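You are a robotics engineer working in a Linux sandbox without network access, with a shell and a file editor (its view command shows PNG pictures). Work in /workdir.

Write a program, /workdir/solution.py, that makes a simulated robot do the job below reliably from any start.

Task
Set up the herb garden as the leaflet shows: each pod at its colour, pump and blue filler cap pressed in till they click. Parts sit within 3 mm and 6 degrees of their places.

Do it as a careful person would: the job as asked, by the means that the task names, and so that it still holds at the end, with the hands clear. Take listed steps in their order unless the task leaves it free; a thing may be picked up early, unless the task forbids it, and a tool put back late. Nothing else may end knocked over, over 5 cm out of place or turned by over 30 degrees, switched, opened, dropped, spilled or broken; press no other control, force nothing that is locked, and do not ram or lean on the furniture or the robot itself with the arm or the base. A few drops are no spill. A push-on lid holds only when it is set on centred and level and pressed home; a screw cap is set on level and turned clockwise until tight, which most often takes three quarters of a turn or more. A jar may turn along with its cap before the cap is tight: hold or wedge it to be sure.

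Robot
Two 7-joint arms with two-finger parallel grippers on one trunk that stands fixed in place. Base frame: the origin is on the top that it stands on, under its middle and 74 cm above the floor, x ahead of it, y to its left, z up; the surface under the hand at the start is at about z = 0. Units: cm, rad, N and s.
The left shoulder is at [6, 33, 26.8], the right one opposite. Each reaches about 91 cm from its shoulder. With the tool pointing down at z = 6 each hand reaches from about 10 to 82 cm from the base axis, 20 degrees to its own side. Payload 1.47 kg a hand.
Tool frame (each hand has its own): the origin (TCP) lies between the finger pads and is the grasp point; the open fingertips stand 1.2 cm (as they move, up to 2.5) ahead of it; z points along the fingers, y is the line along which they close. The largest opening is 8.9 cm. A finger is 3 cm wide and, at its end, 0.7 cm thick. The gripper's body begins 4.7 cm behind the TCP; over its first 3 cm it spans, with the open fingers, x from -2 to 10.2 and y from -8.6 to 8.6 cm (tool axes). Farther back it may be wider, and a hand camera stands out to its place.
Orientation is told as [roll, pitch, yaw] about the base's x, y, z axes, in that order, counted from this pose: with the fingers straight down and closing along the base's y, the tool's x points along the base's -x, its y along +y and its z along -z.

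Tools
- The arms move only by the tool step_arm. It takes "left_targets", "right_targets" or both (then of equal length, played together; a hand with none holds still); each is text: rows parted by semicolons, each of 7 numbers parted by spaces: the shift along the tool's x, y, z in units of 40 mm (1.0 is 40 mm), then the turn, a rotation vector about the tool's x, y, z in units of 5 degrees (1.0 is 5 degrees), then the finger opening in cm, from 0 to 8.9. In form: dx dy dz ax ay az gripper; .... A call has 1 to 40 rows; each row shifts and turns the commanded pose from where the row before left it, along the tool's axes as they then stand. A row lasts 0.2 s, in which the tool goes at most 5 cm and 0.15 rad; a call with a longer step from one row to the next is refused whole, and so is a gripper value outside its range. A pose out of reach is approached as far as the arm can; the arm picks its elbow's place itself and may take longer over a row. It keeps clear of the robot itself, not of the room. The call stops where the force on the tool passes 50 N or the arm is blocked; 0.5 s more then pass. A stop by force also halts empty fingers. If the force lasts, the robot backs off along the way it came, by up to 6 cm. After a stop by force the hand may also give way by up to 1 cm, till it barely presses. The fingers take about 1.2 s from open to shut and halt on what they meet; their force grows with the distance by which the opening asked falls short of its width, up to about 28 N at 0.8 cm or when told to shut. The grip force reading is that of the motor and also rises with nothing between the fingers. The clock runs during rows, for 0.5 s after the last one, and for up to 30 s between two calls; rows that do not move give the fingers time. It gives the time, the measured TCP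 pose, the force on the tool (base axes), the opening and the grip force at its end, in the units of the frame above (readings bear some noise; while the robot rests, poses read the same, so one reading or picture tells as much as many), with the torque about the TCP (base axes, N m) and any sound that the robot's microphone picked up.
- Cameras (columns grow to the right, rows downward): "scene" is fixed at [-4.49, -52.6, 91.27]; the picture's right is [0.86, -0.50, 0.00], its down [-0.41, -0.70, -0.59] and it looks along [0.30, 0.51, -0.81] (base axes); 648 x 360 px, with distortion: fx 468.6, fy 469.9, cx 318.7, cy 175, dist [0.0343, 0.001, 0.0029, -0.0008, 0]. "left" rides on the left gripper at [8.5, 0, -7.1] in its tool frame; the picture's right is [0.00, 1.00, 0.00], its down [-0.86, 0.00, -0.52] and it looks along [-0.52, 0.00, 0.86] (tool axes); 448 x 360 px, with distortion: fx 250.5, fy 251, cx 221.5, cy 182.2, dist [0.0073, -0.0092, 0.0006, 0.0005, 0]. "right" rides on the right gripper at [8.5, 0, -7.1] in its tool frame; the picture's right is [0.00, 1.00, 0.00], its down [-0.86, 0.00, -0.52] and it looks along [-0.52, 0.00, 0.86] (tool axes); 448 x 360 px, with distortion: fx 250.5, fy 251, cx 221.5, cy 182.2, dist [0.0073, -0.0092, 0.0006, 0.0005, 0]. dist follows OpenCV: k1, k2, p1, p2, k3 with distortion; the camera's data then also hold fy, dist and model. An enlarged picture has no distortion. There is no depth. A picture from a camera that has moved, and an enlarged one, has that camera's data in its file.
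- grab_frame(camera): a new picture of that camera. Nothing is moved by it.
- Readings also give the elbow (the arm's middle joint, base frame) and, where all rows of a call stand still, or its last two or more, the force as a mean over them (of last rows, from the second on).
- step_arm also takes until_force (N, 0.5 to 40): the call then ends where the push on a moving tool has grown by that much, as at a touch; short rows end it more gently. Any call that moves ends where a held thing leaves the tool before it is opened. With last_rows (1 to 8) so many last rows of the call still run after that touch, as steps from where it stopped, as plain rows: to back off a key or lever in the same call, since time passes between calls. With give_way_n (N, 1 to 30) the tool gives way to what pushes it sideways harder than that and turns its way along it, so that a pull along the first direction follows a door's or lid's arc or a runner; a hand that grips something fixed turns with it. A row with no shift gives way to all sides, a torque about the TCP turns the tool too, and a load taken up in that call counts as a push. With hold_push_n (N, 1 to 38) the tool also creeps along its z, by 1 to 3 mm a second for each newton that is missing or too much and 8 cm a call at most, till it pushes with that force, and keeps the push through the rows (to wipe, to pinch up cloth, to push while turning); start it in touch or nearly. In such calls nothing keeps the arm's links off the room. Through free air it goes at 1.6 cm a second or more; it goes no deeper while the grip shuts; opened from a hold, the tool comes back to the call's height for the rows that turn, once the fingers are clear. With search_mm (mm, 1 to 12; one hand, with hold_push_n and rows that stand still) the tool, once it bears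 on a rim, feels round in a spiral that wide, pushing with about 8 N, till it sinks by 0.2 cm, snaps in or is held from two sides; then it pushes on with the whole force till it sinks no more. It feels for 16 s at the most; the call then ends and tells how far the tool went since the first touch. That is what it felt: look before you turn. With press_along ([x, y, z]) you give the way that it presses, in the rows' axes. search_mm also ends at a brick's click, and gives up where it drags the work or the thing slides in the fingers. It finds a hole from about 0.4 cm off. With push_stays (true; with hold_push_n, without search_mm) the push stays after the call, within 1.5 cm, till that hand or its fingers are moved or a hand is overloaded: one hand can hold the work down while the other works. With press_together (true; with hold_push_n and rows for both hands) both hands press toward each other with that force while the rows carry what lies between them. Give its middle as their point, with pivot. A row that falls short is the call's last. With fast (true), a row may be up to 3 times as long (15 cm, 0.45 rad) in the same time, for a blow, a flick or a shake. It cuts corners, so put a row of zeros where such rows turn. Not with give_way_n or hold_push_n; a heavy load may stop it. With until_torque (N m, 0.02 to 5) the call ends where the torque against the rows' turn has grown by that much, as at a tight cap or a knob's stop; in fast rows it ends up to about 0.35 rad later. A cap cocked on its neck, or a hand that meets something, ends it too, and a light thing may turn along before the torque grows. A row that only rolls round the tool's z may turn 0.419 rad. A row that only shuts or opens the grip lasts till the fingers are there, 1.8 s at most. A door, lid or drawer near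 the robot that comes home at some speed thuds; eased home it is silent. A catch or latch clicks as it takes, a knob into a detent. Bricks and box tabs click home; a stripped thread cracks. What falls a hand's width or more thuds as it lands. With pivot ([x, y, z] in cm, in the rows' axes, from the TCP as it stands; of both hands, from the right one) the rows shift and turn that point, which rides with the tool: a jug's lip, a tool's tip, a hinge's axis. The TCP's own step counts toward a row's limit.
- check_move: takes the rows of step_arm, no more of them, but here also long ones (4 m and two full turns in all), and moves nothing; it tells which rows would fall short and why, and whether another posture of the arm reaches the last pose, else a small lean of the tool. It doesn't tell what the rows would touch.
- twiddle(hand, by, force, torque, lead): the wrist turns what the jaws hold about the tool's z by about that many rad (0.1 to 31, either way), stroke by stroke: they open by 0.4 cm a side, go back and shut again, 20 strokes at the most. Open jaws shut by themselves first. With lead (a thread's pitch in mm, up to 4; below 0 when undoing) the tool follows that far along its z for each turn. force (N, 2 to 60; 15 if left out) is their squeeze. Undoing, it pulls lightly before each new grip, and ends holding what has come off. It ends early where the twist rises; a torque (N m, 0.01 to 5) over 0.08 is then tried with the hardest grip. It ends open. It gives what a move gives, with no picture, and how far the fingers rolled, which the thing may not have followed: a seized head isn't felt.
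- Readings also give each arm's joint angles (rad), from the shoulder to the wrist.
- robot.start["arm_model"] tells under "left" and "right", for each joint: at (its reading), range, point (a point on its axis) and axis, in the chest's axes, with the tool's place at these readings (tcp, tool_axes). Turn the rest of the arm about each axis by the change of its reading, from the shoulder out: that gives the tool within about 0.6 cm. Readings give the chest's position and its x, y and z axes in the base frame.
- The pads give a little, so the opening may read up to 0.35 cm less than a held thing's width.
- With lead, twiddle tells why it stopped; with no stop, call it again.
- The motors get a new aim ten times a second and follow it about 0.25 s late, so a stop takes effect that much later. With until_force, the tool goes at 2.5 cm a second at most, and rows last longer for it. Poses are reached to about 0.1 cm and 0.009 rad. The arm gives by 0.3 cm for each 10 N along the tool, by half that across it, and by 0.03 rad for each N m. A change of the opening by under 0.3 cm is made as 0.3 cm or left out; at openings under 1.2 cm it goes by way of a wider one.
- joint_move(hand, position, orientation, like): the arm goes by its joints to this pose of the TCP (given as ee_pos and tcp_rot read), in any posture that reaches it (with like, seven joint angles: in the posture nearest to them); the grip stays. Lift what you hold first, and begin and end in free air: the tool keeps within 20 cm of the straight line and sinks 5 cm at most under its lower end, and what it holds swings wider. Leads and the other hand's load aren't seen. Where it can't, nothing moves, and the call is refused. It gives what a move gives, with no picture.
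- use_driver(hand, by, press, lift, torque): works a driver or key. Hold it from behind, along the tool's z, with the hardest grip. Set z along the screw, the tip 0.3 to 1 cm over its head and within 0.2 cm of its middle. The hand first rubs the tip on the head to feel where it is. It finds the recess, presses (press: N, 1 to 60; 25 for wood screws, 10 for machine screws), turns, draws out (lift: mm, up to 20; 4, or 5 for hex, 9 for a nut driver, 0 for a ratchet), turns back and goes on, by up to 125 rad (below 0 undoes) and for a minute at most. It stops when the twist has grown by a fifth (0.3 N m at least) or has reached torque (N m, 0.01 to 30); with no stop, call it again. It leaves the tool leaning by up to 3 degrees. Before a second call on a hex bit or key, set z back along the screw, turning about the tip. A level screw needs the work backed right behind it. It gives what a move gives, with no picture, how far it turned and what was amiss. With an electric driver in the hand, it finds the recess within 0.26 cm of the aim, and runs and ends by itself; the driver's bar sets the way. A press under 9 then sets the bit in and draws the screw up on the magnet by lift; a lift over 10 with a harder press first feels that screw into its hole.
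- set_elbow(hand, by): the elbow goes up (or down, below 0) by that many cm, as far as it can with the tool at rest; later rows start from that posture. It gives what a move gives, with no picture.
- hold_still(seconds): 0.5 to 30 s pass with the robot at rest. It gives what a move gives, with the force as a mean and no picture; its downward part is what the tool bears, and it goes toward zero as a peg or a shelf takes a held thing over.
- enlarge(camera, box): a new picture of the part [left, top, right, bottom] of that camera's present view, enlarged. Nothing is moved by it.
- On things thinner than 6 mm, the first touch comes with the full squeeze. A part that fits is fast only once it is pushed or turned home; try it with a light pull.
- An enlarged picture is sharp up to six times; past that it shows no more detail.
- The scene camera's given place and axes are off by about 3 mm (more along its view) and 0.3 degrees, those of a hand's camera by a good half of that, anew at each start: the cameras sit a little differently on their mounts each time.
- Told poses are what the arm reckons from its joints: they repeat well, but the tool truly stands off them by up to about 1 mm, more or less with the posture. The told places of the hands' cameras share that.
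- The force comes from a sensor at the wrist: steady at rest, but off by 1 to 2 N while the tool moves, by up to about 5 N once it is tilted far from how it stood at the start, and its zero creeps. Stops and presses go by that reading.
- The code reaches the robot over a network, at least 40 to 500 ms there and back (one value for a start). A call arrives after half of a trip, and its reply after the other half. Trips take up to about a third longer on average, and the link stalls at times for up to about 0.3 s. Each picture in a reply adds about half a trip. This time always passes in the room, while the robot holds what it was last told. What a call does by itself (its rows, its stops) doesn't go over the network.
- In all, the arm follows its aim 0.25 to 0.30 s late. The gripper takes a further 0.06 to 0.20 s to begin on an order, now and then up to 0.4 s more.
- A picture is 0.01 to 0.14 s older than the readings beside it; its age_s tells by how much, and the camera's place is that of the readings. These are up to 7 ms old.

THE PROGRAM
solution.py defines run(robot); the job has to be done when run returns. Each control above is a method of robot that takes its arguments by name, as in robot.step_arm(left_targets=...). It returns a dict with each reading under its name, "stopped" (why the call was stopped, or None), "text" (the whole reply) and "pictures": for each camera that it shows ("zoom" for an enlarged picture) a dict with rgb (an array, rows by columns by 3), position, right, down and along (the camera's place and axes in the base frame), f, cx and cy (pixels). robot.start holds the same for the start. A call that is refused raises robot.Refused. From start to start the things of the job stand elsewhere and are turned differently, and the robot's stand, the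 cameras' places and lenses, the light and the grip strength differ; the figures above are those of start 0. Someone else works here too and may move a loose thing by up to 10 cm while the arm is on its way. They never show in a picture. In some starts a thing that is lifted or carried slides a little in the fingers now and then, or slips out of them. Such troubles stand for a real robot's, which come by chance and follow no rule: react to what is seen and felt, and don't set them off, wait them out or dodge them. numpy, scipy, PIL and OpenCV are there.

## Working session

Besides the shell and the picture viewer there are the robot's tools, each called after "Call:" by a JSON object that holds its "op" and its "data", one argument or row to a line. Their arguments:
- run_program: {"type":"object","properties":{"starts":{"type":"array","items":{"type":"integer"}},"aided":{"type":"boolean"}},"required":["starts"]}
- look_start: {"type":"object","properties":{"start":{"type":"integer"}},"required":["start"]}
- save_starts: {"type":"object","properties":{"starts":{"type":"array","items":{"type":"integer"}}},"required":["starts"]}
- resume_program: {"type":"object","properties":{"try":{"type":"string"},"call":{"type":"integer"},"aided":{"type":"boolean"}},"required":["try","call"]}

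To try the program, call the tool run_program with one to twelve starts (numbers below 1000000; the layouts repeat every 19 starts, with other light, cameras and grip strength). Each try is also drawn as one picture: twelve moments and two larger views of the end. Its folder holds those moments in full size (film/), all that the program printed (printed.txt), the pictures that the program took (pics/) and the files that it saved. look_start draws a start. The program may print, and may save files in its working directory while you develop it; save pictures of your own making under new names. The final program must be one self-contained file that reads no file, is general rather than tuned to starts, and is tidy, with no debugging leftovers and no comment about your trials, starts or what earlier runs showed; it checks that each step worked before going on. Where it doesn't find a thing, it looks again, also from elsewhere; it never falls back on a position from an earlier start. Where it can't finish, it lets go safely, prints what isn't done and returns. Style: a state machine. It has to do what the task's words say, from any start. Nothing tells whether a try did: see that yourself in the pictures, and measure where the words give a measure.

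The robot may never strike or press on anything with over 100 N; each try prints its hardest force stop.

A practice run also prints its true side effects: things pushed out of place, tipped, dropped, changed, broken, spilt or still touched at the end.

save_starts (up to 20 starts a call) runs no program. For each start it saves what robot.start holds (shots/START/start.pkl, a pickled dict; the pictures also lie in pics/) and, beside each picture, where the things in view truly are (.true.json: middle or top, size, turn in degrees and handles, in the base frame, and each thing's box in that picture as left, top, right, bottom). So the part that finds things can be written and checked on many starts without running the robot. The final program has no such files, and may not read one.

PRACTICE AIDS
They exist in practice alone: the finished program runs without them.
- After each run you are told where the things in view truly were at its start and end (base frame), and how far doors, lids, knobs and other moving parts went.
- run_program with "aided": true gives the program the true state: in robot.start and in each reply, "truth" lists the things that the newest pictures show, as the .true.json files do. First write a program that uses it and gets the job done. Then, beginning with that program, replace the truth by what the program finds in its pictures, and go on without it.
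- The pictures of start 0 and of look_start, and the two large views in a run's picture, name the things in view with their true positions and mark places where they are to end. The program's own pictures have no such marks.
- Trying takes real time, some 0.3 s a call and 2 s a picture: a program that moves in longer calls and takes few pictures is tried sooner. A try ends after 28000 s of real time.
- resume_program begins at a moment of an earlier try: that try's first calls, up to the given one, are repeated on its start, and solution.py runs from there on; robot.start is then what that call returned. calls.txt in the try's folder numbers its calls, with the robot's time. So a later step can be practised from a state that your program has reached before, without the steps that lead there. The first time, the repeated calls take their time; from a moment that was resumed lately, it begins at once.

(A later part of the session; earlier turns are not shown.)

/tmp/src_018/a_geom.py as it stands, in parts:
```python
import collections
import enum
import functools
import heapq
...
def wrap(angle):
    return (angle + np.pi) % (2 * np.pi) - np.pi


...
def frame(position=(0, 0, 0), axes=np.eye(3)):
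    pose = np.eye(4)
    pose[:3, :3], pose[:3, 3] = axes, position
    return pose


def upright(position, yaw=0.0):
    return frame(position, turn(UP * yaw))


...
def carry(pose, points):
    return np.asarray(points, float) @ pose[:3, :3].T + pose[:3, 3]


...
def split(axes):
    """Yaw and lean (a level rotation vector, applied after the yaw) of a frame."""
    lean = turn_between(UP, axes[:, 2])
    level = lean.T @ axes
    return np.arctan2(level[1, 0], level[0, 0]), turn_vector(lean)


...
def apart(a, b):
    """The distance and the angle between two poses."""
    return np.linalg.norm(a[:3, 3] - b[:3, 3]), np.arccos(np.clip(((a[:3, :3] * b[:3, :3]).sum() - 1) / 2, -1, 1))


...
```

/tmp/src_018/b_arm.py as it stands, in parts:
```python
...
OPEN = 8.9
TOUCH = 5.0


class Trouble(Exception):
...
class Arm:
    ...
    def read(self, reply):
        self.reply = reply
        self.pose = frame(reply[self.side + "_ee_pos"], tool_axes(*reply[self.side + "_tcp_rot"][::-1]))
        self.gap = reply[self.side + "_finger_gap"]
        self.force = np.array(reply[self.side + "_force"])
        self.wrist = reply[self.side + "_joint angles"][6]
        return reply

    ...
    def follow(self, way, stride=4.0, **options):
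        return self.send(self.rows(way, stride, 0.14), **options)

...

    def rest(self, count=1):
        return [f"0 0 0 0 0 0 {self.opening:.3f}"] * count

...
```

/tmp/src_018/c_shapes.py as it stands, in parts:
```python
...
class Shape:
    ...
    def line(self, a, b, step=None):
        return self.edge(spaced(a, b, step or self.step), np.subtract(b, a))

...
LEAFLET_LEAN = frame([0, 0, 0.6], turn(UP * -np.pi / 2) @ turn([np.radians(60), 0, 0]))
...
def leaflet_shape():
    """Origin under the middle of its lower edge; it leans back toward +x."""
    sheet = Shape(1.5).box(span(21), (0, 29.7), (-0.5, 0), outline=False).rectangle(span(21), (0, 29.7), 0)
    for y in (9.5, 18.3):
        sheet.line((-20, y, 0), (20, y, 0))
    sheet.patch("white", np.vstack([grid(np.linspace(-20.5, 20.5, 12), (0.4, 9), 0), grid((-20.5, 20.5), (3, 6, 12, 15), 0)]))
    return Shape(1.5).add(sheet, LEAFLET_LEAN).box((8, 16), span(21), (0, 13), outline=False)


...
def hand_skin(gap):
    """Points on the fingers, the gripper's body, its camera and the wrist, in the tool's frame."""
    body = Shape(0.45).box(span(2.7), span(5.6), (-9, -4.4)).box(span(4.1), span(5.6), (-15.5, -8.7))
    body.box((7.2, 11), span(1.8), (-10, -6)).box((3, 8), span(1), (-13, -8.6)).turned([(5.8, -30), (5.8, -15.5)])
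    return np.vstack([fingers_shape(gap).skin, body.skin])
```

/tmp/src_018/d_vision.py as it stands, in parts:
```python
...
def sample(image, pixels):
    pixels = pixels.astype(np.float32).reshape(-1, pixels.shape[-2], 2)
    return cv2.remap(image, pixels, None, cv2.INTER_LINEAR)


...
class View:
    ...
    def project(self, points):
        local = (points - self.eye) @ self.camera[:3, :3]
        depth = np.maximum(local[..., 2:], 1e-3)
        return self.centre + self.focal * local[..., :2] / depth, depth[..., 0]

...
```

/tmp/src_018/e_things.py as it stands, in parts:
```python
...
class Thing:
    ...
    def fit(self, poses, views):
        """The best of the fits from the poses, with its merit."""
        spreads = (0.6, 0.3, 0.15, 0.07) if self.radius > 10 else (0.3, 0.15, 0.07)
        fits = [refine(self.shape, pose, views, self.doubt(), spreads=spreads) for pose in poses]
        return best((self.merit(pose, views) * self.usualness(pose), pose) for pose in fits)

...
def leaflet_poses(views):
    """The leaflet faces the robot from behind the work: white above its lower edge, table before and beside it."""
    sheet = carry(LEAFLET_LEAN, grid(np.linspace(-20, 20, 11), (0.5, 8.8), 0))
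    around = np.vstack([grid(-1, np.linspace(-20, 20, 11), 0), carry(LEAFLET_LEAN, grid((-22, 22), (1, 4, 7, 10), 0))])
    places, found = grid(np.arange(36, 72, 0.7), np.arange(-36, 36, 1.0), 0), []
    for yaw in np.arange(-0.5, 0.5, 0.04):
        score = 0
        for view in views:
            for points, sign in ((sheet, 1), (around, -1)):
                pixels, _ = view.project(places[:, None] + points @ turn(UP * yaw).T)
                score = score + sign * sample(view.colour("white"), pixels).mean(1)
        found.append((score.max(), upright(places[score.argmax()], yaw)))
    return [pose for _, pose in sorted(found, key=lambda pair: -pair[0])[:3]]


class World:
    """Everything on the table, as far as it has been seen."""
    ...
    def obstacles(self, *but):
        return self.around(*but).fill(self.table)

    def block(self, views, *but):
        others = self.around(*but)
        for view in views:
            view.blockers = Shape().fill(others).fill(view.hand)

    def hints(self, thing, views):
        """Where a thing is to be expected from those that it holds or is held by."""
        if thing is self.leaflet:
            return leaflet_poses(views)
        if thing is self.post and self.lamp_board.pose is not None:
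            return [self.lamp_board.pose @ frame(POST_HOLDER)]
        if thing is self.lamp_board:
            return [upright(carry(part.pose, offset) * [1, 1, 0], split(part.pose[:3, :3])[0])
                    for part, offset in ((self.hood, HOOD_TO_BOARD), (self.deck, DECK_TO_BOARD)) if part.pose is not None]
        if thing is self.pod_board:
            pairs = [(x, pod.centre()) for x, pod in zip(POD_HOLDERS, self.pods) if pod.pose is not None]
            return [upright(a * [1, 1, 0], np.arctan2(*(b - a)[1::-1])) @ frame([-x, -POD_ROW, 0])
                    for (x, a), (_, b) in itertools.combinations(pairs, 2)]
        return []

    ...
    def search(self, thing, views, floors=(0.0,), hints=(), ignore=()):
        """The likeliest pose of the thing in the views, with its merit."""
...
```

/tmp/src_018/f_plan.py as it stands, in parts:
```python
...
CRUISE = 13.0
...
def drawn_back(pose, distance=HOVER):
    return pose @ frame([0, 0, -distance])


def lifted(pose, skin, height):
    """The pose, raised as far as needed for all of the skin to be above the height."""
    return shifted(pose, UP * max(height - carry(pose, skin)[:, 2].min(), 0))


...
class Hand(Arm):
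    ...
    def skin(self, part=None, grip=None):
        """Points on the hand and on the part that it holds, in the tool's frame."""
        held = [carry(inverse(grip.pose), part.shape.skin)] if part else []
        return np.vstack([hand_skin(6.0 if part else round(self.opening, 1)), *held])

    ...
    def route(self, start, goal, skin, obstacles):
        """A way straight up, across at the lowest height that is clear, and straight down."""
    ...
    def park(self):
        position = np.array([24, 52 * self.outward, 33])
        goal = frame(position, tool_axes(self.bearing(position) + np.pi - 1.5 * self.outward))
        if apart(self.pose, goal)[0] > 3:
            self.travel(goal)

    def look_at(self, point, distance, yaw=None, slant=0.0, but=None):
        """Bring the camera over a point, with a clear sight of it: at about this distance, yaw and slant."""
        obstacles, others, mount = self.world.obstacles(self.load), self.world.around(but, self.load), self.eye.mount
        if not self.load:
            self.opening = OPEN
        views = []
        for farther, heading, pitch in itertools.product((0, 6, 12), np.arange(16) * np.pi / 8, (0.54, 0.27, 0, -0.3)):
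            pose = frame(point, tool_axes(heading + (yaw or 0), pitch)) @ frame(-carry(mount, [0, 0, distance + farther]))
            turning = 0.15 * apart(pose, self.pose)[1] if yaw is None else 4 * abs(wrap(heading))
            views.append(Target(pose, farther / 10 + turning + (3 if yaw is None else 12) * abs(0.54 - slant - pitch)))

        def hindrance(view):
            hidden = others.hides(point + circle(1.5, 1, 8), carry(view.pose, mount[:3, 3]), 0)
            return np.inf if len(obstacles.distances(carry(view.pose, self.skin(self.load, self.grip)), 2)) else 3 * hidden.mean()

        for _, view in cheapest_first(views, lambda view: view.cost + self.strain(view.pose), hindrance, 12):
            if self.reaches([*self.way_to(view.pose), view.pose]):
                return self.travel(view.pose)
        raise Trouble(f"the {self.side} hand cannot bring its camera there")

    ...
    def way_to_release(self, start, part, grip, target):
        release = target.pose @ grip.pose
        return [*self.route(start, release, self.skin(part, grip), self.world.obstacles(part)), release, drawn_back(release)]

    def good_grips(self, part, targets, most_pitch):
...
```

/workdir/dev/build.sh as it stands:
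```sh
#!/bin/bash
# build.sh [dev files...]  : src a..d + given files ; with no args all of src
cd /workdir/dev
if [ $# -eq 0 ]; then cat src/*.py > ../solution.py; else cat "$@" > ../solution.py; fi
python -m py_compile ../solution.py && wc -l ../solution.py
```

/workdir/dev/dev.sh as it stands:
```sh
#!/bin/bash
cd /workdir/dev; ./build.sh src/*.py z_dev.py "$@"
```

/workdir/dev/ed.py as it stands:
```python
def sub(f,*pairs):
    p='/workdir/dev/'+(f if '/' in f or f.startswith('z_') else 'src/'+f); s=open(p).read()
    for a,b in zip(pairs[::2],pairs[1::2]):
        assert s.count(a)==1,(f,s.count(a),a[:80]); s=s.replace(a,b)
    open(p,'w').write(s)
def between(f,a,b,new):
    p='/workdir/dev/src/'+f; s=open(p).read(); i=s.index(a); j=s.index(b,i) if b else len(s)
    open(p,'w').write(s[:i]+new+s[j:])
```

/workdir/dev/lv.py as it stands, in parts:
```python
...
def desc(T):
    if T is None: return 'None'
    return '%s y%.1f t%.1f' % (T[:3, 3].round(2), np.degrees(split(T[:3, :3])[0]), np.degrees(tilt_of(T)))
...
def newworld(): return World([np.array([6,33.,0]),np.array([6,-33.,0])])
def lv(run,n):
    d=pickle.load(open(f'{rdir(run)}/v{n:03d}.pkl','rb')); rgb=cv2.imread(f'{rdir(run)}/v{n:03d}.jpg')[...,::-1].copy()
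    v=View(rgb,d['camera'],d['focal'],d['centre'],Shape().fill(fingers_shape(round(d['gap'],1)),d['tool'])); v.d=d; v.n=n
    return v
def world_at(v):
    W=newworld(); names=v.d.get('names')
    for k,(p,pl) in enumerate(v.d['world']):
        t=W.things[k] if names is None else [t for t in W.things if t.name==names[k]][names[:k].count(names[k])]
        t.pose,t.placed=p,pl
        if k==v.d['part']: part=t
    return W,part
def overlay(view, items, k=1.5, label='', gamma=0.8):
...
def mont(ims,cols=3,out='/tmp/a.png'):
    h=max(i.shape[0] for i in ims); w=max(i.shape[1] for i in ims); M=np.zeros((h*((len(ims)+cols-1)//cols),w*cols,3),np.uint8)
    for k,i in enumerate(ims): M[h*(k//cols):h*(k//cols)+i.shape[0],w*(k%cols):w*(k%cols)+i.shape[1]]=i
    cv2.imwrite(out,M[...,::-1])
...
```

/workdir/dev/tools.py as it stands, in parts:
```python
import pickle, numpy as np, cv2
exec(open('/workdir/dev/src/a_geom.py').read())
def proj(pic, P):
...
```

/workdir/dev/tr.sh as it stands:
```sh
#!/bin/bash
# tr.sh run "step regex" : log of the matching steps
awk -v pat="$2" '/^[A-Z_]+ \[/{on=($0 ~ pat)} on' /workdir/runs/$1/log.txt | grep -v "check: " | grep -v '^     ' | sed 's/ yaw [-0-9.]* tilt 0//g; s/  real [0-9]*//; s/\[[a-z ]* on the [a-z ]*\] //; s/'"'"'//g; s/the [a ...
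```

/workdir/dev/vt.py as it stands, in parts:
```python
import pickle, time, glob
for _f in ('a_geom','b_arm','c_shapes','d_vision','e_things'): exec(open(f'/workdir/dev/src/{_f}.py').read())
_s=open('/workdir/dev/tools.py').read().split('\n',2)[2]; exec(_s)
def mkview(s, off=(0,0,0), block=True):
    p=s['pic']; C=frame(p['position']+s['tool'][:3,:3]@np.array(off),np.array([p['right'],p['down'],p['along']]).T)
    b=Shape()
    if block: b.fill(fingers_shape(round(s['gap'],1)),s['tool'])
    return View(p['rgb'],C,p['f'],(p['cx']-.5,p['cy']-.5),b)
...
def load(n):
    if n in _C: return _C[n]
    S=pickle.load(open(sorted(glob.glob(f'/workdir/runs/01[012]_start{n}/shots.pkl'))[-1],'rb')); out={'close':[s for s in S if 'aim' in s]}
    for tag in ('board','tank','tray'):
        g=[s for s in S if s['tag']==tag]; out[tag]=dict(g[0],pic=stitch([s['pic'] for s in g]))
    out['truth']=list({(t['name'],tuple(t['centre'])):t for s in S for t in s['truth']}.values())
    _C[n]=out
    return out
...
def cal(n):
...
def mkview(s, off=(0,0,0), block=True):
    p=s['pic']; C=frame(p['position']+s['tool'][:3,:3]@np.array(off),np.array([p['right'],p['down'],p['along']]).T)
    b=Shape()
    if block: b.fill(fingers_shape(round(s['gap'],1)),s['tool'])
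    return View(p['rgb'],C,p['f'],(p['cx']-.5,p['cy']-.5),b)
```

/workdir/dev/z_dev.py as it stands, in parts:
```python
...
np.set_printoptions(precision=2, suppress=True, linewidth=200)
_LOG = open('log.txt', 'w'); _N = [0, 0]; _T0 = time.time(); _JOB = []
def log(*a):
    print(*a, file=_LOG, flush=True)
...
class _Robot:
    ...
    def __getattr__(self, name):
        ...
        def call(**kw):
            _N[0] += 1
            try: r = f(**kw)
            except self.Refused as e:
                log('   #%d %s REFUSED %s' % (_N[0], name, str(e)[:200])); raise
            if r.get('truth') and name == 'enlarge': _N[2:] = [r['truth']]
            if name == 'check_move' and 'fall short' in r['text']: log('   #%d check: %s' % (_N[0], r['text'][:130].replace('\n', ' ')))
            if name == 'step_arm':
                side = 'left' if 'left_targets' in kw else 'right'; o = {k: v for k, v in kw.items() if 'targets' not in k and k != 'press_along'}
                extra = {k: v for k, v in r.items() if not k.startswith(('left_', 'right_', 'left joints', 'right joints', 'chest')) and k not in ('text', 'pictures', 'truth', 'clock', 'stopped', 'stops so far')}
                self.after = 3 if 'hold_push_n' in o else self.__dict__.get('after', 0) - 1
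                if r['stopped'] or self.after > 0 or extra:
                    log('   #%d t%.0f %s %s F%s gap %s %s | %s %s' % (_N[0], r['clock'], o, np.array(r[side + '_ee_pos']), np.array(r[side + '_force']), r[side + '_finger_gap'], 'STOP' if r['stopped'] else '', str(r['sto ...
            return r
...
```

View /tmp/a.png

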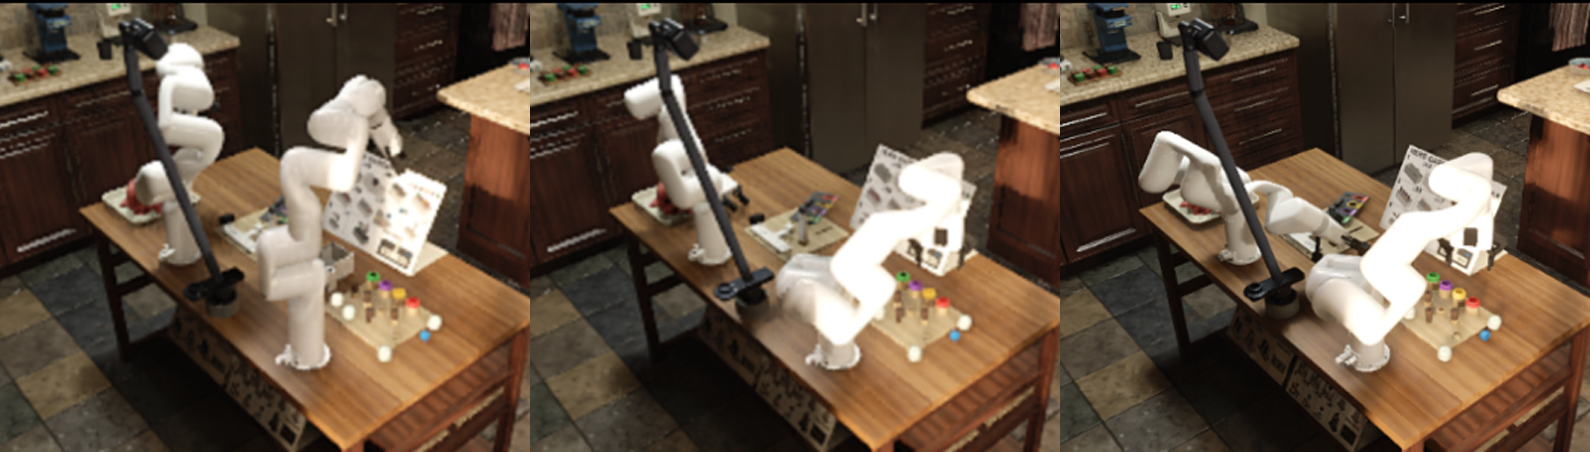

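```bash
cd /workdir/dev; python - <<'E'
exec(open('ed.py').read())
sub('z_dev.py',"""            if name == 'step_arm':
""","""            if name in ('step_arm', 'joint_move', 'set_elbow'):
                sd = kw.get('hand') or ('left' if 'left_targets' in kw else 'right')
                print(_N[0], name, sd, np.array(r[sd + '_joint angles']), np.array(r[sd + '_ee_pos']).round(0), np.array(r[sd + '_tcp_rot']).round(1), np.array(r[sd + '_elbow']).round(0), file=_JOINTS, flush=True)
                if name != 'step_arm': log('   #%d %s' % (_N[0], name), np.array(r[sd + '_joint angles']), r['stopped'])
            if name == 'step_arm':
""","_LOG = open('log.txt', 'w');","_LOG = open('log.txt', 'w'); _JOINTS = open('joints.txt', 'w');")
E
cat > /tmp/z_stop.py <<'E'

MOST_FAILURES = 6
E
echo /workdir/runs/018_start30/job_177.pkl > resume.txt; ./dev.sh /tmp/z_stop.py
```

```text
1910 ../solution.py
```

Call:
{"op": "resume_program", "data": {
  "try": "018_start30",
  "call": 177,
  "aided": true
}}

```text
start 30: the program ran to its end; ended at 427 s after 36 calls; force stops 0; side effects: none; picture: runs/019_start30/film.png
truly, at the start (base frame, cm): herb garden tank middle [30.0, -8.5, 3.6], turned -176.0 degrees; garden deck middle [48.9, 33.4, 2.5], turned 30.0 degrees; green basil pod middle [40.9, -21.9, 3.1], turned -89.0 degrees; seeded peat cone middle [33.4, -22.0, 3.1], turned -89.0 degrees; sprouting dome middle [27.3, -20.8, 2.3], turned 57.0 degrees; purple thyme pod middle [41.0, -27.5, 3.1], turned -89.0 degrees; seeded peat cone middle [33.5, -27.6, 3.1], turned -89.0 degrees; sprouting dome middle [26.0, -27.7, 2.3], turned -89.0 degrees; yellow chives pod middle [41.1, -33.1, 3.1], turned -89.0 degrees; seeded peat cone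 middle [28.3, -33.7, 3.1], turned -45.0 degrees; sprouting dome middle [41.8, -47.0, 2.0], turned -17.0 degrees; red chilli pod middle [41.2, -38.7, 3.1], turned -89.0 degrees; seeded peat cone middle [33.7, -38.8, 3.1], turned -89.0 degrees; sprouting dome middle [21.8, -47.2, 1.9], turned -174.0 degrees; grow lamp hood middle [27.4, 25.6, 3.0], turned -91.0 degrees; garden pump middle [27.6, 40.1, 2.0], turned -162.0 degrees
truly, at the end (base frame, cm): herb garden tank middle [30.0, -8.5, 3.6], turned -176.0 degrees; garden deck middle [48.9, 33.4, 2.5], turned 30.0 degrees; green basil pod middle [40.9, -21.9, 3.1], turned -89.0 degrees; purple thyme pod middle [41.0, -27.5, 3.1], turned -89.0 degrees; seeded peat cone middle [33.5, -27.6, 3.1], turned -89.0 degrees; sprouting dome middle [26.0, -27.7, 2.3], turned -89.0 degrees; yellow chives pod middle [41.1, -33.1, 3.1], turned -89.0 degrees; seeded peat cone middle [28.3, -33.7, 3.1], turned -45.0 degrees; sprouting dome middle [41.8, -47.0, 2.0], turned -17.0 degrees; red chilli pod middle [41.2, -38.7, 3.1], turned -89.0 degrees; seeded peat cone middle [33.7, -38.8, 3.1], turned -89.0 degrees; sprouting dome middle [21.8, -47.2, 1.9], turned -174.0 degrees; grow lamp hood middle [27.4, 25.6, 3.0], turned -91.0 degrees; garden pump middle [36.3, 6.0, 2.6], turned 96.0 degrees; blue filler cap middle [35.8, -48.8, 1.4], turned 2.0 degrees; garden lamp board middle [34.5, 25.6, 1.4], turned -91.0 degrees
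pump on the tank: the left hand cannot bring its camera there
pump on the tank: the left hand did not get through (out of reach)
Not done: pump on the tank; deck on the tank; green pod on the deck; purple pod on the deck; yellow pod on the deck; red pod on the deck; cone on the green pod; cone on the purple pod; cone on the yellow pod; cone on the red pod; dome on the green pod; dome on the purple pod; dome on the yellow pod; dome on the red pod; cap on the deck; post on the tank; hood on the post
```

```bash
cat /workdir/runs/019_start30/joints.txt; python - <<'E'
import pickle,glob,numpy as np
for f in sorted(glob.glob('/workdir/shots/*/start.pkl'))[:19]:
    d=pickle.load(open(f,'rb')); print(f.split('/')[3],np.round(d['left_joint angles'],1),np.round(d['right_joint angles'],1), np.round(d['left_ee_pos']),np.round(d['right_ee_pos']))
E
```

```text
180 step_arm left [ 2.34  1.42 -2.15  2.79  0.52  1.39  0.86] [28. 35. 20.] [-0.2  0.5 -1.8] [-11.   9.  34.]
181 step_arm left [ 2.42  1.53 -1.96  2.92  0.71  1.35  1.1 ] [27. 36. 15.] [-0.   0.5 -1.6] [-13.  10.  30.]
184 step_arm left [ 2.03  0.92 -2.49  2.88  0.56  1.15  0.64] [27. 44. 15.] [-0.  -0.  -1.6] [-0. 13. 48.]
187 step_arm left [ 1.32 -0.46 -2.54  2.41  0.39  1.33 -2.65] [26. 48.  6.] [0.2 1.1 2.1] [ 5. 50. 51.]
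189 step_arm left [ 1.31 -0.45 -2.53  2.41  0.39  1.33 -2.65] [25. 48.  6.] [0.2 1.1 2.1] [ 5. 50. 51.]
190 step_arm left [ 1.36 -0.48 -2.48  2.57  0.47  1.13 -2.67] [27. 42.  3.] [0.2 1.1 2.1] [ 6. 50. 51.]
191 step_arm left [ 1.36 -0.48 -2.48  2.57  0.47  1.14 -2.67] [27. 42.  3.] [0.2 1.1 2.1] [ 6. 51. 51.]
192 step_arm left [ 1.35 -0.48 -2.48  2.57  0.47  1.13 -2.67] [27. 42.  3.] [0.2 1.1 2.1] [ 6. 50. 51.]
193 step_arm left [ 1.32 -0.35 -2.43  2.59  0.53  1.24 -2.67] [27. 42.  6.] [0.2 1.1 2.1] [ 6. 47. 53.]
195 step_arm left [ 2.87  1.67 -1.36  2.68  1.55  0.81 -2.78] [35.  6.  9.] [-0.  -0.8  0.1] [-21.  20.  23.]
197 step_arm left [ 2.83  1.63 -1.2   2.63  1.64  0.69 -2.74] [34.  6.  4.] [-0.  -0.8  0.1] [-20.  19.  23.]
198 step_arm left [ 2.83  1.63 -1.2   2.63  1.64  0.69 -2.74] [34.  6.  4.] [-0.  -0.8  0.1] [-20.  19.  23.]
199 step_arm left [ 3.06  1.57 -1.37  2.74  1.35  0.78 -2.55] [30.  5.  9.] [-0.  -0.8  0.1] [-23.  25.  26.]
212 step_arm left [ 3.06  1.   -1.49  2.83  0.63  0.37 -2.08] [28.  5. 10.] [-0.  -0.8  0.1] [-18.  26.  42.]
213 step_arm left [ 3.06  1.01 -1.5   2.83  0.63  0.37 -2.08] [28.  5. 10.] [-0.  -0.8  0.1] [-18.  26.  42.]
0 [ 0.8 -0.3 -0.1  2.  -0.   1.4 -2.5] [ 1.5 -0.7 -0.9  2.1 -0.6  1.5 -2.4] [38.  9. 35.] [ 43. -26.  32.]
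1 [ 1.  -0.6 -0.8  2.2 -0.4  1.5 -2.8] [ 0.5  0.1  0.2  1.8 -0.   1.3 -2.5] [42. 34. 31.] [46. -3. 29.]
10 [ 1.3 -0.4 -0.7  2.1 -0.3  1.4 -2.5] [ 1.1 -0.5 -0.4  2.1 -0.2  1.5 -2.4] [42. 19. 31.] [ 36. -16.  36.]
11 [ 0.7 -0.1  0.1  1.9  0.   1.4 -2.4] [-1.3 -0.4  0.8  2.1  0.3  1.3  2.5] [39.  3. 33.] [ 44. -47.  30.]
12 [ 0.9 -0.3 -0.2  2.2 -0.1  1.3 -2.5] [ 1.1 -0.5 -0.7  2.2 -0.3  1.3 -2.5] [38. 10. 29.] [ 40. -22.  29.]
13 [ 0.5  0.1  0.2  1.6 -0.   1.4 -2.4] [-1.3 -0.3  0.2  2.   0.   1.4  2.1] [46.  1. 32.] [ 26. -68.  32.]
14 [ 0.7 -0.1  0.1  2.   0.   1.2 -2.4] [-1.  -0.5  0.5  2.1  0.2  1.5  2.7] [39.  4. 28.] [ 42. -42.  34.]
15 [ 0.8 -0.2 -0.1  1.9 -0.   1.4 -2.5] [ 1.4 -0.8 -0.8  2.  -0.6  1.7 -2.5] [38.  7. 35.] [ 42. -29.  35.]
16 [ 1.1 -0.5 -0.4  2.1 -0.2  1.5 -2.4] [ 1.1 -0.4 -0.7  2.2 -0.3  1.3 -2.5] [36. 15. 35.] [ 42. -20.  30.]
17 [ 0.8 -0.5 -0.5  2.3 -0.2  1.3 -2.7] [ 0.8 -0.2 -0.1  1.9 -0.   1.5 -2.5] [39. 24. 29.] [38. -8. 36.]
18 [ 0.5 -0.1  0.   2.   0.   1.3 -2.6] [ 1.3 -0.9 -0.9  2.3 -0.7  1.6 -2.4] [45. 11. 28.] [ 39. -30.  28.]
2 [ 0.8 -0.3 -0.1  2.  -0.   1.4 -2.5] [ 1.1 -0.6 -0.4  2.2 -0.2  1.4 -2.4] [38.  9. 34.] [ 35. -17.  33.]
3 [ 0.9 -0.3 -0.2  2.  -0.1  1.4 -2.5] [ 1.1 -0.7 -0.4  2.2 -0.3  1.6 -2.4] [38. 11. 34.] [ 33. -21.  36.]
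4 [ 0.8 -0.2 -0.3  2.1 -0.1  1.2 -2.6] [ 1.1 -0.6 -0.7  2.3 -0.4  1.4 -2.5] [44. 14. 28.] [ 39. -25.  29.]
5 [ 0.4  0.1  0.2  1.9 -0.   1.1 -2.5] [ 1.  -0.8 -0.6  2.2 -0.4  1.7 -2.5] [46.  4. 24.] [ 35. -31.  36.]
6 [ 0.6 -0.2  0.   2.   0.   1.3 -2.5] [-1.2 -0.3  0.8  2.   0.2  1.3  2.6] [38.  8. 32.] [ 46. -47.  30.]
7 [ 0.3  0.2  0.4  1.4 -0.1  1.5 -2.4] [ 1.4 -0.9 -0.8  2.1 -0.6  1.7 -2.4] [49.  1. 36.] [ 40. -29.  33.]
8 [ 0.9 -0.3 -0.2  2.1 -0.1  1.3 -2.5] [ 1.4 -0.8 -0.9  2.2 -0.6  1.5 -2.4] [38. 10. 30.] [ 42. -27.  29.]
9 [ 1.1 -0.7 -0.4  2.2 -0.3  1.6 -2.4] [ 0.4  0.   0.2  1.9 -0.   1.2 -2.6] [33. 21. 37.] [48. -9. 27.]
```

```bash
cd /workdir/dev; python - <<'E'
exec(open('ed.py').read())
sub('b_arm.py','''        self.wrist = reply[self.side + "_joint angles"][6]
''','''        _, _, self.wound, _, _, _, self.wrist = reply[self.side + "_joint angles"]
''','''    def rest(self, count=1):''','''    def unwind(self):
        """Rise and go back to the posture with the elbow on top, if the upper arm has rolled far out of it."""
        if abs(self.wound) < 1.1:
            return
        self.follow([frame([*self.pose[:2, 3], HIGH], self.pose[:3, :3])])
        bearing, twist = np.clip(self.bearing(self.pose[:3, 3]), -0.8, 0.8), np.clip(self.twist(self.pose), -1.5, 1.5)
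        with contextlib.suppress(self.robot.Refused):
            self.read(self.robot.joint_move(
                hand=self.side, position=carry(upright(self.base, bearing), [30, 0, HIGH]).tolist(),
                orientation=[0.0, 0.0, float(wrap(bearing + np.pi + twist))],
                like=[float(angle) for angle in (-self.outward * bearing, -0.5, 0, 2.1, 0, 1.5, self.outward * twist)]))

    def rest(self, count=1):''','TOUCH = 5.0\n','TOUCH = 5.0\nHIGH = 33.0\n')
sub('a_geom.py','import collections\n','import collections\nimport contextlib\n')
sub('f_plan.py','''        position = np.array([24, 52 * self.outward, 33])''','''        self.unwind()
        position = np.array([24, 52 * self.outward, HIGH])''',
'''        if not self.load:
            self.opening = OPEN
        views = []''','''        self.unwind()
        if not self.load:
            self.opening = OPEN
        views = []''',
'''        return [*self.route(start, release, self.skin(part, grip), self.world.obstacles(part)), release, drawn_back(release)]''',
'''        return [*self.route(start, release, self.skin(part, grip), self.world.obstacles(part)), release,
                drawn_back(release), lifted(drawn_back(release), hand_skin(6.0), CRUISE)]''')
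sub('e_things.py','''    return [pose for _, pose in sorted(found, key=lambda pair: -pair[0])[:3]]


class World''','''    poses = [pose for _, pose in sorted(found, key=lambda pair: -pair[0])[:3]]
    return poses + [poses[0] @ frame([0, slide, 0]) for slide in np.arange(-8, 8.1, 1.0)]


class World''')
E
cat > /tmp/l2.py <<'E'
exec(open('/workdir/dev/lv.py').read())
ims=[]
for run in sys.argv[1:]:
    V=[lv(run,n) for n in (1,2,3)]; W0,_=world_at(lv(run,7)); W=newworld(); W.tank.pose=W0.tank.pose; t=W.leaflet; W.block(V,t)
    hs=leaflet_poses(V); print(run,desc(W0.leaflet.pose)); print('  ',' '.join('%.1f:%.2f'%(p[1,3],s) for s,p in (t.fit([h],V) for h in hs)))
    sc,pose=W.search(t,V); print('  ',sc,desc(pose))
    for v in V: ims.append(overlay(v,[(t.shape,pose)],0.6,run))
mont(ims[:6],3)
E
OMP_NUM_THREADS=1 python /tmp/l2.py 018_start30 018_start26 018_start23 018_start2 017_start28 015_start0 015_start1 015_start3
```

```text
018_start30 [51.41  2.37  0.  ] y2.1 t0.0
   4.2:0.35 7.4:0.31 8.4:0.21 -4.4:0.47 -3.3:0.29 -1.4:0.28 -1.4:0.29 0.1:0.35 1.2:0.34 2.9:0.37 2.9:0.37 4.2:0.35 5.2:0.41 6.3:0.36 7.4:0.32 7.4:0.32 9.1:0.27 10.6:0.28 11.3:0.24 11.4:0.25
   1.4130718936329805 [51.76 -4.38 -0.01] y2.6 t0.1
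018_start26 [52.87  5.33  0.01] y-5.4 t0.0
   -2.8:0.35 5.0:0.44 5.3:0.45 -11.0:0.29 -10.5:0.31 -8.6:0.36 -7.6:0.38 -6.8:0.56 -6.8:0.56 -5.9:0.40 -4.4:0.35 -2.8:0.35 -2.6:0.37 -1.9:0.36 0.7:0.38 1.4:0.40 2.2:0.43 2.2:0.43 3.5:0.40 4.5:0.43
   1.6909938020141637 [51.75 -6.78  0.01] y-5.3 t0.1
018_start23 [47.57  2.93  0.  ] y2.0 t0.0
   4.4:0.49 2.9:0.54 8.1:0.45 -2.4:0.38 -1.7:0.40 -0.8:0.43 -0.2:0.44 2.1:0.49 2.9:0.54 2.9:0.54 3.0:0.53 4.4:0.49 6.2:0.49 7.0:0.48 7.7:0.47 8.3:0.44 9.6:0.39 11.2:0.37 12.0:0.31 13.9:0.30
   1.622502927995282 [47.57  2.92  0.  ] y2.0 t0.0
018_start2 [47.84  1.89  0.01] y-3.5 t0.1
   1.9:0.65 1.9:0.65 1.9:0.65 -6.2:0.35 -5.1:0.34 -4.3:0.34 -2.6:0.39 -1.3:0.48 -0.5:0.51 0.9:0.54 1.9:0.65 1.9:0.65 2.8:0.61 3.7:0.58 4.8:0.58 6.7:0.55 6.9:0.54 7.5:0.53 8.2:0.52 9.4:0.50
   1.954876794145263 [47.85  1.89  0.01] y-3.5 t0.1
017_start28 [48.98 13.39  0.01] y6.5 t0.0
   13.4:0.63 5.7:0.51 2.7:0.52 6.1:0.46 6.9:0.51 7.4:0.46 7.8:0.45 10.2:0.43 11.5:0.45 12.4:0.50 13.4:0.63 13.4:0.63 13.4:0.63 16.2:0.38 16.9:0.38 17.6:0.35 18.2:0.32 19.9:0.30 20.8:0.31 22.2:0.25
   1.8858936148658334 [48.98 13.4   0.01] y6.5 t0.0
015_start0 [46.17  0.38  0.01] y-4.3 t0.1
   0.4:0.59 4.8:0.50 0.4:0.59 -7.6:0.29 -7.2:0.27 -6.1:0.30 -5.2:0.31 -4.1:0.31 -2.7:0.33 -0.8:0.46 -0.4:0.49 0.4:0.59 1.2:0.57 2.2:0.55 3.3:0.56 3.3:0.56 4.3:0.51 5.0:0.50 6.7:0.48 7.7:0.47
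   1.7741812931499774 [46.17  0.38  0.01] y-4.3 t0.1
015_start1 [49.45 17.46  0.01] y4.8 t0.1
   17.5:0.66 17.5:0.66 17.5:0.66 9.4:0.36 11.0:0.38 11.7:0.36 12.9:0.37 14.1:0.39 15.6:0.41 16.6:0.44 17.5:0.66 17.5:0.66 18.4:0.42 19.3:0.36 20.5:0.34 22.2:0.29 22.5:0.28 24.1:0.29 25.1:0.32 26.5:0.29
   1.9923660535075327 [49.45 17.46  0.01] y4.8 t0.1
015_start3 [50.44 -3.63  0.  ] y4.8 t0.0
   -3.6:0.56 -3.6:0.56 6.9:0.35 -11.4:0.24 -10.1:0.25 -9.3:0.25 -7.5:0.29 -6.8:0.31 -4.7:0.40 -3.7:0.54 -3.6:0.56 -3.6:0.56 -1.7:0.39 -1.7:0.39 0.8:0.32 0.8:0.32 2.2:0.38 3.4:0.39 4.3:0.37 5.1:0.34
   1.6786755640003486 [50.44 -3.63  0.  ] y4.8 t0.0
```

```bash
cd /workdir/dev; sed -i 's/np.arange(-8, 8.1, 1.0)/range(-20, 21)/' src/e_things.py
cat > /tmp/l3.py <<'E'
exec(open('/workdir/dev/vt.py').read().replace("'a_geom',","'a_geom',"))
import sys
ims=[]
for n in range(19,38):
    D=cal(n); V=[mkview(D[t]) for t in('board','tank','tray')]; W=World([np.array([6,33.]),np.array([6,-33.])]); t=W.leaflet; t0=time.time()
    W.tank.pose=W.search(W.tank,V)[1]; t0=time.time(); sc,p=W.search(t,V); t0=time.time()-t0
    others=[t.fit([p@frame([0,s,0])],V) for s in range(-24,25,1)]; o=max(s for s,q in others if apart(p,q)[0]>2.5)
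    print(n,'%.2f next %.2f'%(sc/3,o),desc(p),'%.0fs'%t0,flush=True)
    ims.append(overlay(V[1],[(t.shape,p)],0.36,str(n)))
h,w=ims[0].shape[:2]; M=np.zeros((4*h,5*w,3),np.uint8)
for k,i in enumerate(ims): M[h*(k//5):h*(k//5)+h,w*(k%5):w*(k%5)+w]=i
cv2.imwrite('/tmp/a.png',M[...,::-1])
E
OMP_NUM_THREADS=1 python /tmp/l3.py
```

```text
19 0.60 next 0.50 [46.32  0.37  0.01] yaw -4.4 tilt 0.1 1s
20 0.59 next 0.35 [49.48 17.53  0.01] yaw 4.9 tilt 0.0 1s
21 0.69 next 0.63 [47.7   1.9   0.02] yaw -3.4 tilt 0.1 1s
22 0.56 next 0.46 [50.56 -3.32  0.  ] yaw 4.5 tilt 0.0 1s
23 0.44 next 0.42 [47.58  2.95 -0.01] yaw 1.9 tilt 0.1 1s
24 0.78 next 0.57 [50.35 -7.48  0.02] yaw -5.0 tilt 0.1 1s
25 0.60 next 0.52 [53.21 -1.69 -0.  ] yaw 3.0 tilt 0.0 1s
26 0.51 next 0.41 [51.79 -6.74  0.01] yaw -5.3 tilt 0.1 2s
27 0.52 next 0.49 [48.91  1.47  0.01] yaw 3.0 tilt 0.0 2s
28 0.66 next 0.55 [49.   13.44  0.01] yaw 6.5 tilt 0.0 2s
29 0.60 next 0.51 [48.48  5.27  0.01] yaw -2.2 tilt 0.1 1s
30 0.46 next 0.41 [51.77 -4.42 -0.01] yaw 2.6 tilt 0.0 1s
31 0.47 next 0.43 [48.15  1.17  0.01] yaw -3.0 tilt 0.0 1s
32 0.53 next 0.50 [49.98  4.86  0.01] yaw -3.2 tilt 0.1 1s
33 0.70 next 0.40 [ 46.57 -12.27   0.01] yaw -2.4 tilt 0.1 1s
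34 0.62 next 0.60 [48.64  3.84  0.  ] yaw -0.7 tilt 0.0 1s
35 0.34 next 0.48 [49.28 -1.01  0.  ] yaw 1.6 tilt 0.0 2s
36 0.67 next 0.50 [51.75 14.67  0.01] yaw 1.3 tilt 0.0 2s
37 0.70 next 0.70 [49.67 -0.05  0.01] yaw 1.7 tilt 0.1 2s
```

```bash
cd /workdir/dev; ./tr.sh 018_start23 "pump|cap|post|hood" | head -120
```

```text
SURVEY right call 0
 mount [-0.01 0.06 0.13] [-0.01 0.02 -0.01]
 mount [-0.12 0.06 0.29] [-0.12 0.01 0.05]
 search v3 tank 0.58
 search v3 leaflet 1.63
 search v3 deck 0.45
 search v3 hood 0.52
 search v3 lamp board 0.89
 search v3 green pod 0.41
 search v3 purple pod 0.52
 search v3 yellow pod 0.61
 search v3 red pod 0.47
 search v3 pod board 1.16
 search v3 cap 0.40
 search v3 pump 0.34
 search v3 post 0.56
 search v3 cone 0.61
 search v3 cone 0.56
 search v3 cone 0.40
 search v3 cone 0.37
 search v3 dome 0.54
 search v3 dome 0.53
 search v3 dome 0.40
 search v3 dome 0.38
 cpu 35
INSPECT left call 19
 search v4 pump 0.63
 search v5 pump 0.43
 part [27.86 44.89 2.19] y-141.8 t100.2 
APPROACH left call 26
 confirm v6 pump False merit 0.01 [ 0. 0. -0.] [0. 0. 0.] 
 !! TROUBLE Trouble it is not where it was
RECOVER left call 29
SURVEY left call 30
 search v7 pump 0.37
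INSPECT left call 36
 search v8 pump 0.71
 search v9 pump 0.75
 part [34.16 52.14 1.55] y-152.2 t94.0 
APPROACH left call 42
 confirm v10 pump True merit 0.60 [-0. -0.01 -0.09] [2.2 0.7 0.1] 
 part [34.16 52.13 1.47] y-152.4 t91.8 
 grip to_seat False pitch 30 lean 62 twist -2.28 open 5.6 [-0.7 0. 1.85]
PICK left call 45
 gap 4.0 F before [0.3 0.1 0.5] after [ 0.4 0.5 -0.4]
SET_ASIDE left call 51
 in hand v11 True merit 0.23 [ 0.03 -0. -0.04] [-0. 0. 0.]
 #55 t117 {until_force: 5.0} [18.71 -1.22 3.83] F[-0.1 0.4 0.1] gap 4.0 STOP | touch {}
 let go: errors [17.26 -0.66 1.05] F [-0.1 0.4 0.1]
INSPECT left call 57
 search v12 pump 0.72
 part [17.9 0.09 0.16] y-150.9 t0.0 
APPROACH left call 60
 confirm v13 pump True merit 0.69 [ 0.01 0. -0.07] [ 0. -0. 0.] 
 part [17.91 0.1 0.09] y-150.9 t0.0 
 grip to_seat True pitch 0 lean 0 twist 0.16 open 5.6 [0. 0. 1.85]
PICK left call 63
 gap 4.0 F before [0. 0.4 0.1] after [ 0. 0.4 -0.7]
AIM left call 67
 follow v14 tank True merit 0.48 [0.17 0.11 0. ] [ 0. -0. -0.]
 in hand v15 True merit 0.32 [-0.08 -0. -0.03] [-0. -0.5 -0.2]
 tank [33.55 1.57 0. ] y-90.9 t0.0 TRUE d[ 0.15 -0.04 0. ] | part 
ALIGN left call 73
 in hand v16 True merit 0.32 [0.01 0.01 0.02] [-0.2 0.4 -0.2]
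 adjust v16 tank rate 0.81 [0.05 0.02 0. ] [-0. 0. -0.1] TRUE d[ 0.19 -0.03 0. ]
 tank [33.6 1.59 0. ] y-91.0 t0.0 TRUE d[ 0.19 -0.03 0. ] | part 
INSERT left call 77
 #79 t154 {until_force: 5.0} [35.36 1.53 5.28] F[-0.8 0.4 1.3] gap 4.0 STOP | touch {}
 #80 t156 {hold_push_n: 16} [35.38 1.48 5.25] F[-6.9 4.3 17.1] gap 4.0 | 
 #81 t158 {hold_push_n: 28} [35.33 1.53 5.14] F[-10.4 8.2 27. ] gap 4.0 | {heard: snap}
 #82 t161 {hold_push_n: 2} [35.32 1.55 5.14] F[-2.3 -1.4 0.5] gap 4.0 | 
 let go: errors [0. 0.03 0. ] F [-2.3 -1.4 0.5]
 #83 t162 {} [35.42 1.62 5.12] F[0.1 0.2 0. ] gap 5.59 | 
 #84 t164 {} [35.41 1.58 12.17] F[ 0. 0.3 -0.1] gap 5.59 | 
CHECK left call 84
 adjust v17 tank rate 0.88 [ 0.17 -0. 0. ] [ 0. 0. -0.1] TRUE d[ 0.14 -0.03 0. ]
 seated v17 merit 0.28 
INSPECT right call 409
 search v88 cap 0.93
 part [ 26.96 -38.41 1.08] y-3.3 t0.0 
APPROACH right call 412
 confirm v89 cap True merit 0.83 [-0.02 -0.01 -0.14] [-0. 0. 1.4] 
 part [ 26.94 -38.42 0.94] y-3.3 t0.0 
 grip to_seat True pitch 0 lean 0 twist -1.27 open 4.4 [0. 0. 2.06]
PICK right call 415
 gap 2.81 F before [ 0.2 -0.2 0.6] after [ 0.2 -0.3 0.3]
AIM right call 419
 follow v90 deck True merit 0.44 [ 0.04 -0.01 0. ] [ 0. 0. -0.1]
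 in hand v91 True merit 0.39 [-0. 0. 0.01] [ 0.6 1.8 -0.1]
 tank [33.55 1.67 0. ] y-90.9 t0.0 TRUE d[0.05 0.06 0. ] | part 
ALIGN right call 425
 in hand v92 True merit 0.45 [ 0.01 0.01 -0.01] [ 0. 0. -0.]
 adjust v92 deck rate 0.89 [-0. -0. 0.] [ 0. 0. -0.] TRUE d[0.05 0.05 0. ]
 tank [33.55 1.67 0. ] y-90.9 t0.0 TRUE d[0.05 0.05 0. ] | part 
INSERT right call 428
 #430 t708 {until_force: 5.0} [36.24 -7.02 10.62] F[-0.1 -0.5 1.2] gap 2.81 STOP | touch {}
 #431 t710 {hold_push_n: 16} [36.25 -6.99 10.56] F[-4.1 -3.4 14.9] gap 2.81 | 
 #432 t713 {hold_push_n: 28} [36.31 -7.01 10.46] F[-9.7 -8.6 27.8] gap 2.81 | {heard: snap}
 #433 t715 {hold_push_n: 2} [36.21 -7.04 10.43] F[ 0.1 -0.4 0.6] gap 2.81 | 
 let go: errors [0. 0.07 0. ] F [ 0.1 -0.4 0.6]
 #434 t716 {} [36.23 -7.04 10.43] F[ 0.3 -0.3 0.6] gap 4.37 | 
 #435 t718 {} [36.46 -6.97 17.36] F[ 0.3 -0.4 0.3] gap 4.37 | 
CHECK right call 435
 adjust v93 deck rate 0.93 [-0.02 -0.03 0. ] [0. 0. 0.1] TRUE d[0.05 0.03 0. ]
 seated v93 merit 0.65 
INSPECT left call 437
 search v94 post 0.64
 part [27.28 23.38 1.53] y89.6 t0.0 TRUE d[-0.12 -0.12 0.73]
APPROACH left call 440
 confirm v95 post True merit 0.43 [ 0.1 -0.01 -0.67] [-0. 0. -1.2] TRUE d[-0.01 -0.13 0.05]
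 part [27.38 23.37 0.85] y88.4 t0.0 TRUE d[-0.01 -0.13 0.05]
 grip to_seat True pitch 0 lean 0 twist -1.18 open 3.4 [0. 0. 1.35]
PICK left call 443
 gap 1.79 F before [0.9 0.6 0.6] after [ 0.8 0.4 -0.2]
AIM left call 449
 follow v96 deck True merit 0.39 [-0.03 -0.13 0. ] [ 0. 0. -0.]
 in hand v97 True merit 0.28 [-0. -0. -0.03] [ 0. -0. 0.]
 tank [33.52 1.51 0. ] y-90.9 t0.0 TRUE d[ 0.01 -0.1 0. ] | part TRUE d[-0.16 -1.72 0.03]
ALIGN left call 455
 in hand v98 True merit 0.15 [-0.01 -0.01 0.05] [ 0. 0. -0.]
```

```bash
cd /workdir/dev; cat > /tmp/l4.py <<'E'
exec(open('/workdir/dev/lv.py').read())
ims=[]
for run in ('018_start2','015_start1'):
    v=lv(run,3); W,_=world_at(lv(run,7)); T=W.leaflet.pose@LEAFLET_LEAN
    xs=np.arange(-24,24,1/16); ys=np.arange(26,-2,-1/16); P=np.stack([*np.meshgrid(xs,ys),np.zeros((len(ys),len(xs)))],2)
    im=sample(v.rgb,v.project(carry(T,P))[0]).copy()
    for x in range(-21,22,7): cv2.line(im,(int((x+24)*16),420),(int((x+24)*16),448),(255,0,0),1)
    for y in range(0,26,5): cv2.line(im,(0,int((26-y)*16)),(48,int((26-y)*16)),(255,0,0),1)
    ims.append(im)
mont(ims,2)
E
python /tmp/l4.py
```

```text
(no output)
```

View /tmp/a.png

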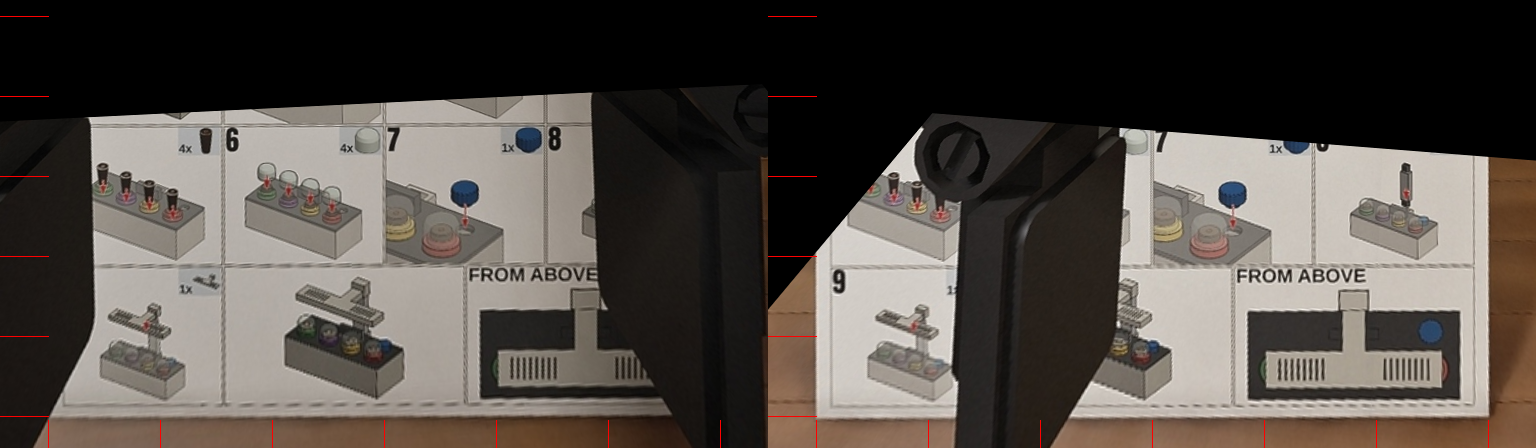

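```bash
cd /workdir/dev; python - <<'E'
exec(open('ed.py').read())
sub('c_shapes.py','''        sheet.line((-20, y, 0), (20, y, 0))
''','''        sheet.line((-20, y, 0), (20, y, 0))
    for x, low, high in ((-20.1, 1, 27), (-10.05, 1, 27), (0, 9.5, 27), (5.05, 1, 9.5), (10.05, 9.5, 27), (20.1, 1, 27)):
        sheet.line((x, low, 0), (x, high, 0), 1.0)
''')
between('e_things.py','''    poses = [pose for _, pose in sorted(found, key=lambda pair: -pair[0])[:3]]''','''

class World''','''    return [pose for _, pose in sorted(found, key=lambda pair: -pair[0])[:5]]
''')
sub('e_things.py','''            return leaflet_poses(views)
''','''            _, pose = thing.fit(leaflet_poses(views), views)
            return [pose @ frame([0, slide, 0]) for slide in range(-20, 21)]
''')
E
cat >> /tmp/l3.py <<'E'
E
sed -i "s/    ims.append(overlay(V\[1\]/    d=W.deck; dp=W.search(d,V)[1]; print('    deck colours',[round(float(sample(V[2].colour(c),V[2].project(carry(dp,d.shape.patches[c]))[0]).mean()),2) for c in HOLES]); ims.append(overlay(V[1]/" /tmp/l3.py
OMP_NUM_THREADS=1 python /tmp/l3.py | paste - -
```

```text
19 0.52 next 0.35 [46.32  0.37  0.01] yaw -4.4 tilt 0.0 2s	    deck colours [1.0, 1.0, 1.0, 1.0]
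20 0.43 next 0.29 [49.48 17.5   0.01] yaw 4.9 tilt 0.1 2s	    deck colours [0.7, 1.0, 0.51, 0.99]
21 0.64 next 0.40 [47.69  1.89  0.03] yaw -3.4 tilt 0.2 2s	    deck colours [1.0, 1.0, 1.0, 1.0]
22 0.48 next 0.35 [50.56 -3.43  0.01] yaw 4.4 tilt 0.0 2s	    deck colours [1.0, 1.0, 1.0, 1.0]
23 0.40 next 0.26 [47.61  2.95 -0.02] yaw 1.9 tilt 0.1 2s	    deck colours [1.0, 1.0, 1.0, 1.0]
24 0.63 next 0.43 [50.35 -7.51  0.02] yaw -5.0 tilt 0.1 2s	    deck colours [1.0, 0.86, 0.98, 1.0]
25 0.52 next 0.34 [53.24 -1.66 -0.  ] yaw 2.9 tilt 0.0 2s	    deck colours [1.0, 0.99, 1.0, 1.0]
26 0.44 next 0.32 [51.78 -6.82  0.02] yaw -5.3 tilt 0.1 2s	    deck colours [1.0, 0.92, 1.0, 1.0]
27 0.51 next 0.29 [48.89  1.63  0.01] yaw 2.9 tilt 0.1 2s	    deck colours [1.0, 1.0, 1.0, 1.0]
28 0.55 next 0.41 [49.01 13.34  0.01] yaw 6.6 tilt 0.1 2s	    deck colours [0.98, 1.0, 0.88, 1.0]
29 0.51 next 0.36 [48.45  4.77  0.02] yaw -2.2 tilt 0.1 2s	    deck colours [1.0, 1.0, 1.0, 1.0]
30 0.44 next 0.31 [51.8  -4.38 -0.02] yaw 2.6 tilt 0.1 2s	    deck colours [0.91, 0.96, 1.0, 1.0]
31 0.41 next 0.28 [48.17  1.22  0.  ] yaw -3.1 tilt 0.0 2s	    deck colours [1.0, 1.0, 1.0, 1.0]
32 0.40 next 0.39 [49.6  -4.22  0.01] yaw -2.6 tilt 0.1 2s	    deck colours [1.0, 0.96, 1.0, 1.0]
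33 0.53 next 0.33 [ 46.55 -12.24   0.02] yaw -2.4 tilt 0.1 2s	    deck colours [1.0, 0.99, 1.0, 1.0]
34 0.57 next 0.38 [48.67  4.58 -0.  ] yaw -0.6 tilt 0.0 2s	    deck colours [0.96, 1.0, 1.0, 1.0]
35 0.44 next 0.26 [49.14  3.39 -0.  ] yaw 1.6 tilt 0.0 2s	    deck colours [1.0, 1.0, 1.0, 1.0]
36 0.52 next 0.38 [51.74 14.61  0.01] yaw 1.3 tilt 0.1 2s	    deck colours [1.0, 1.0, 0.96, 1.0]
37 0.58 next 0.44 [49.67 -0.13  0.02] yaw 1.7 tilt 0.1 2s	    deck colours [1.0, 1.0, 1.0, 1.0]
```

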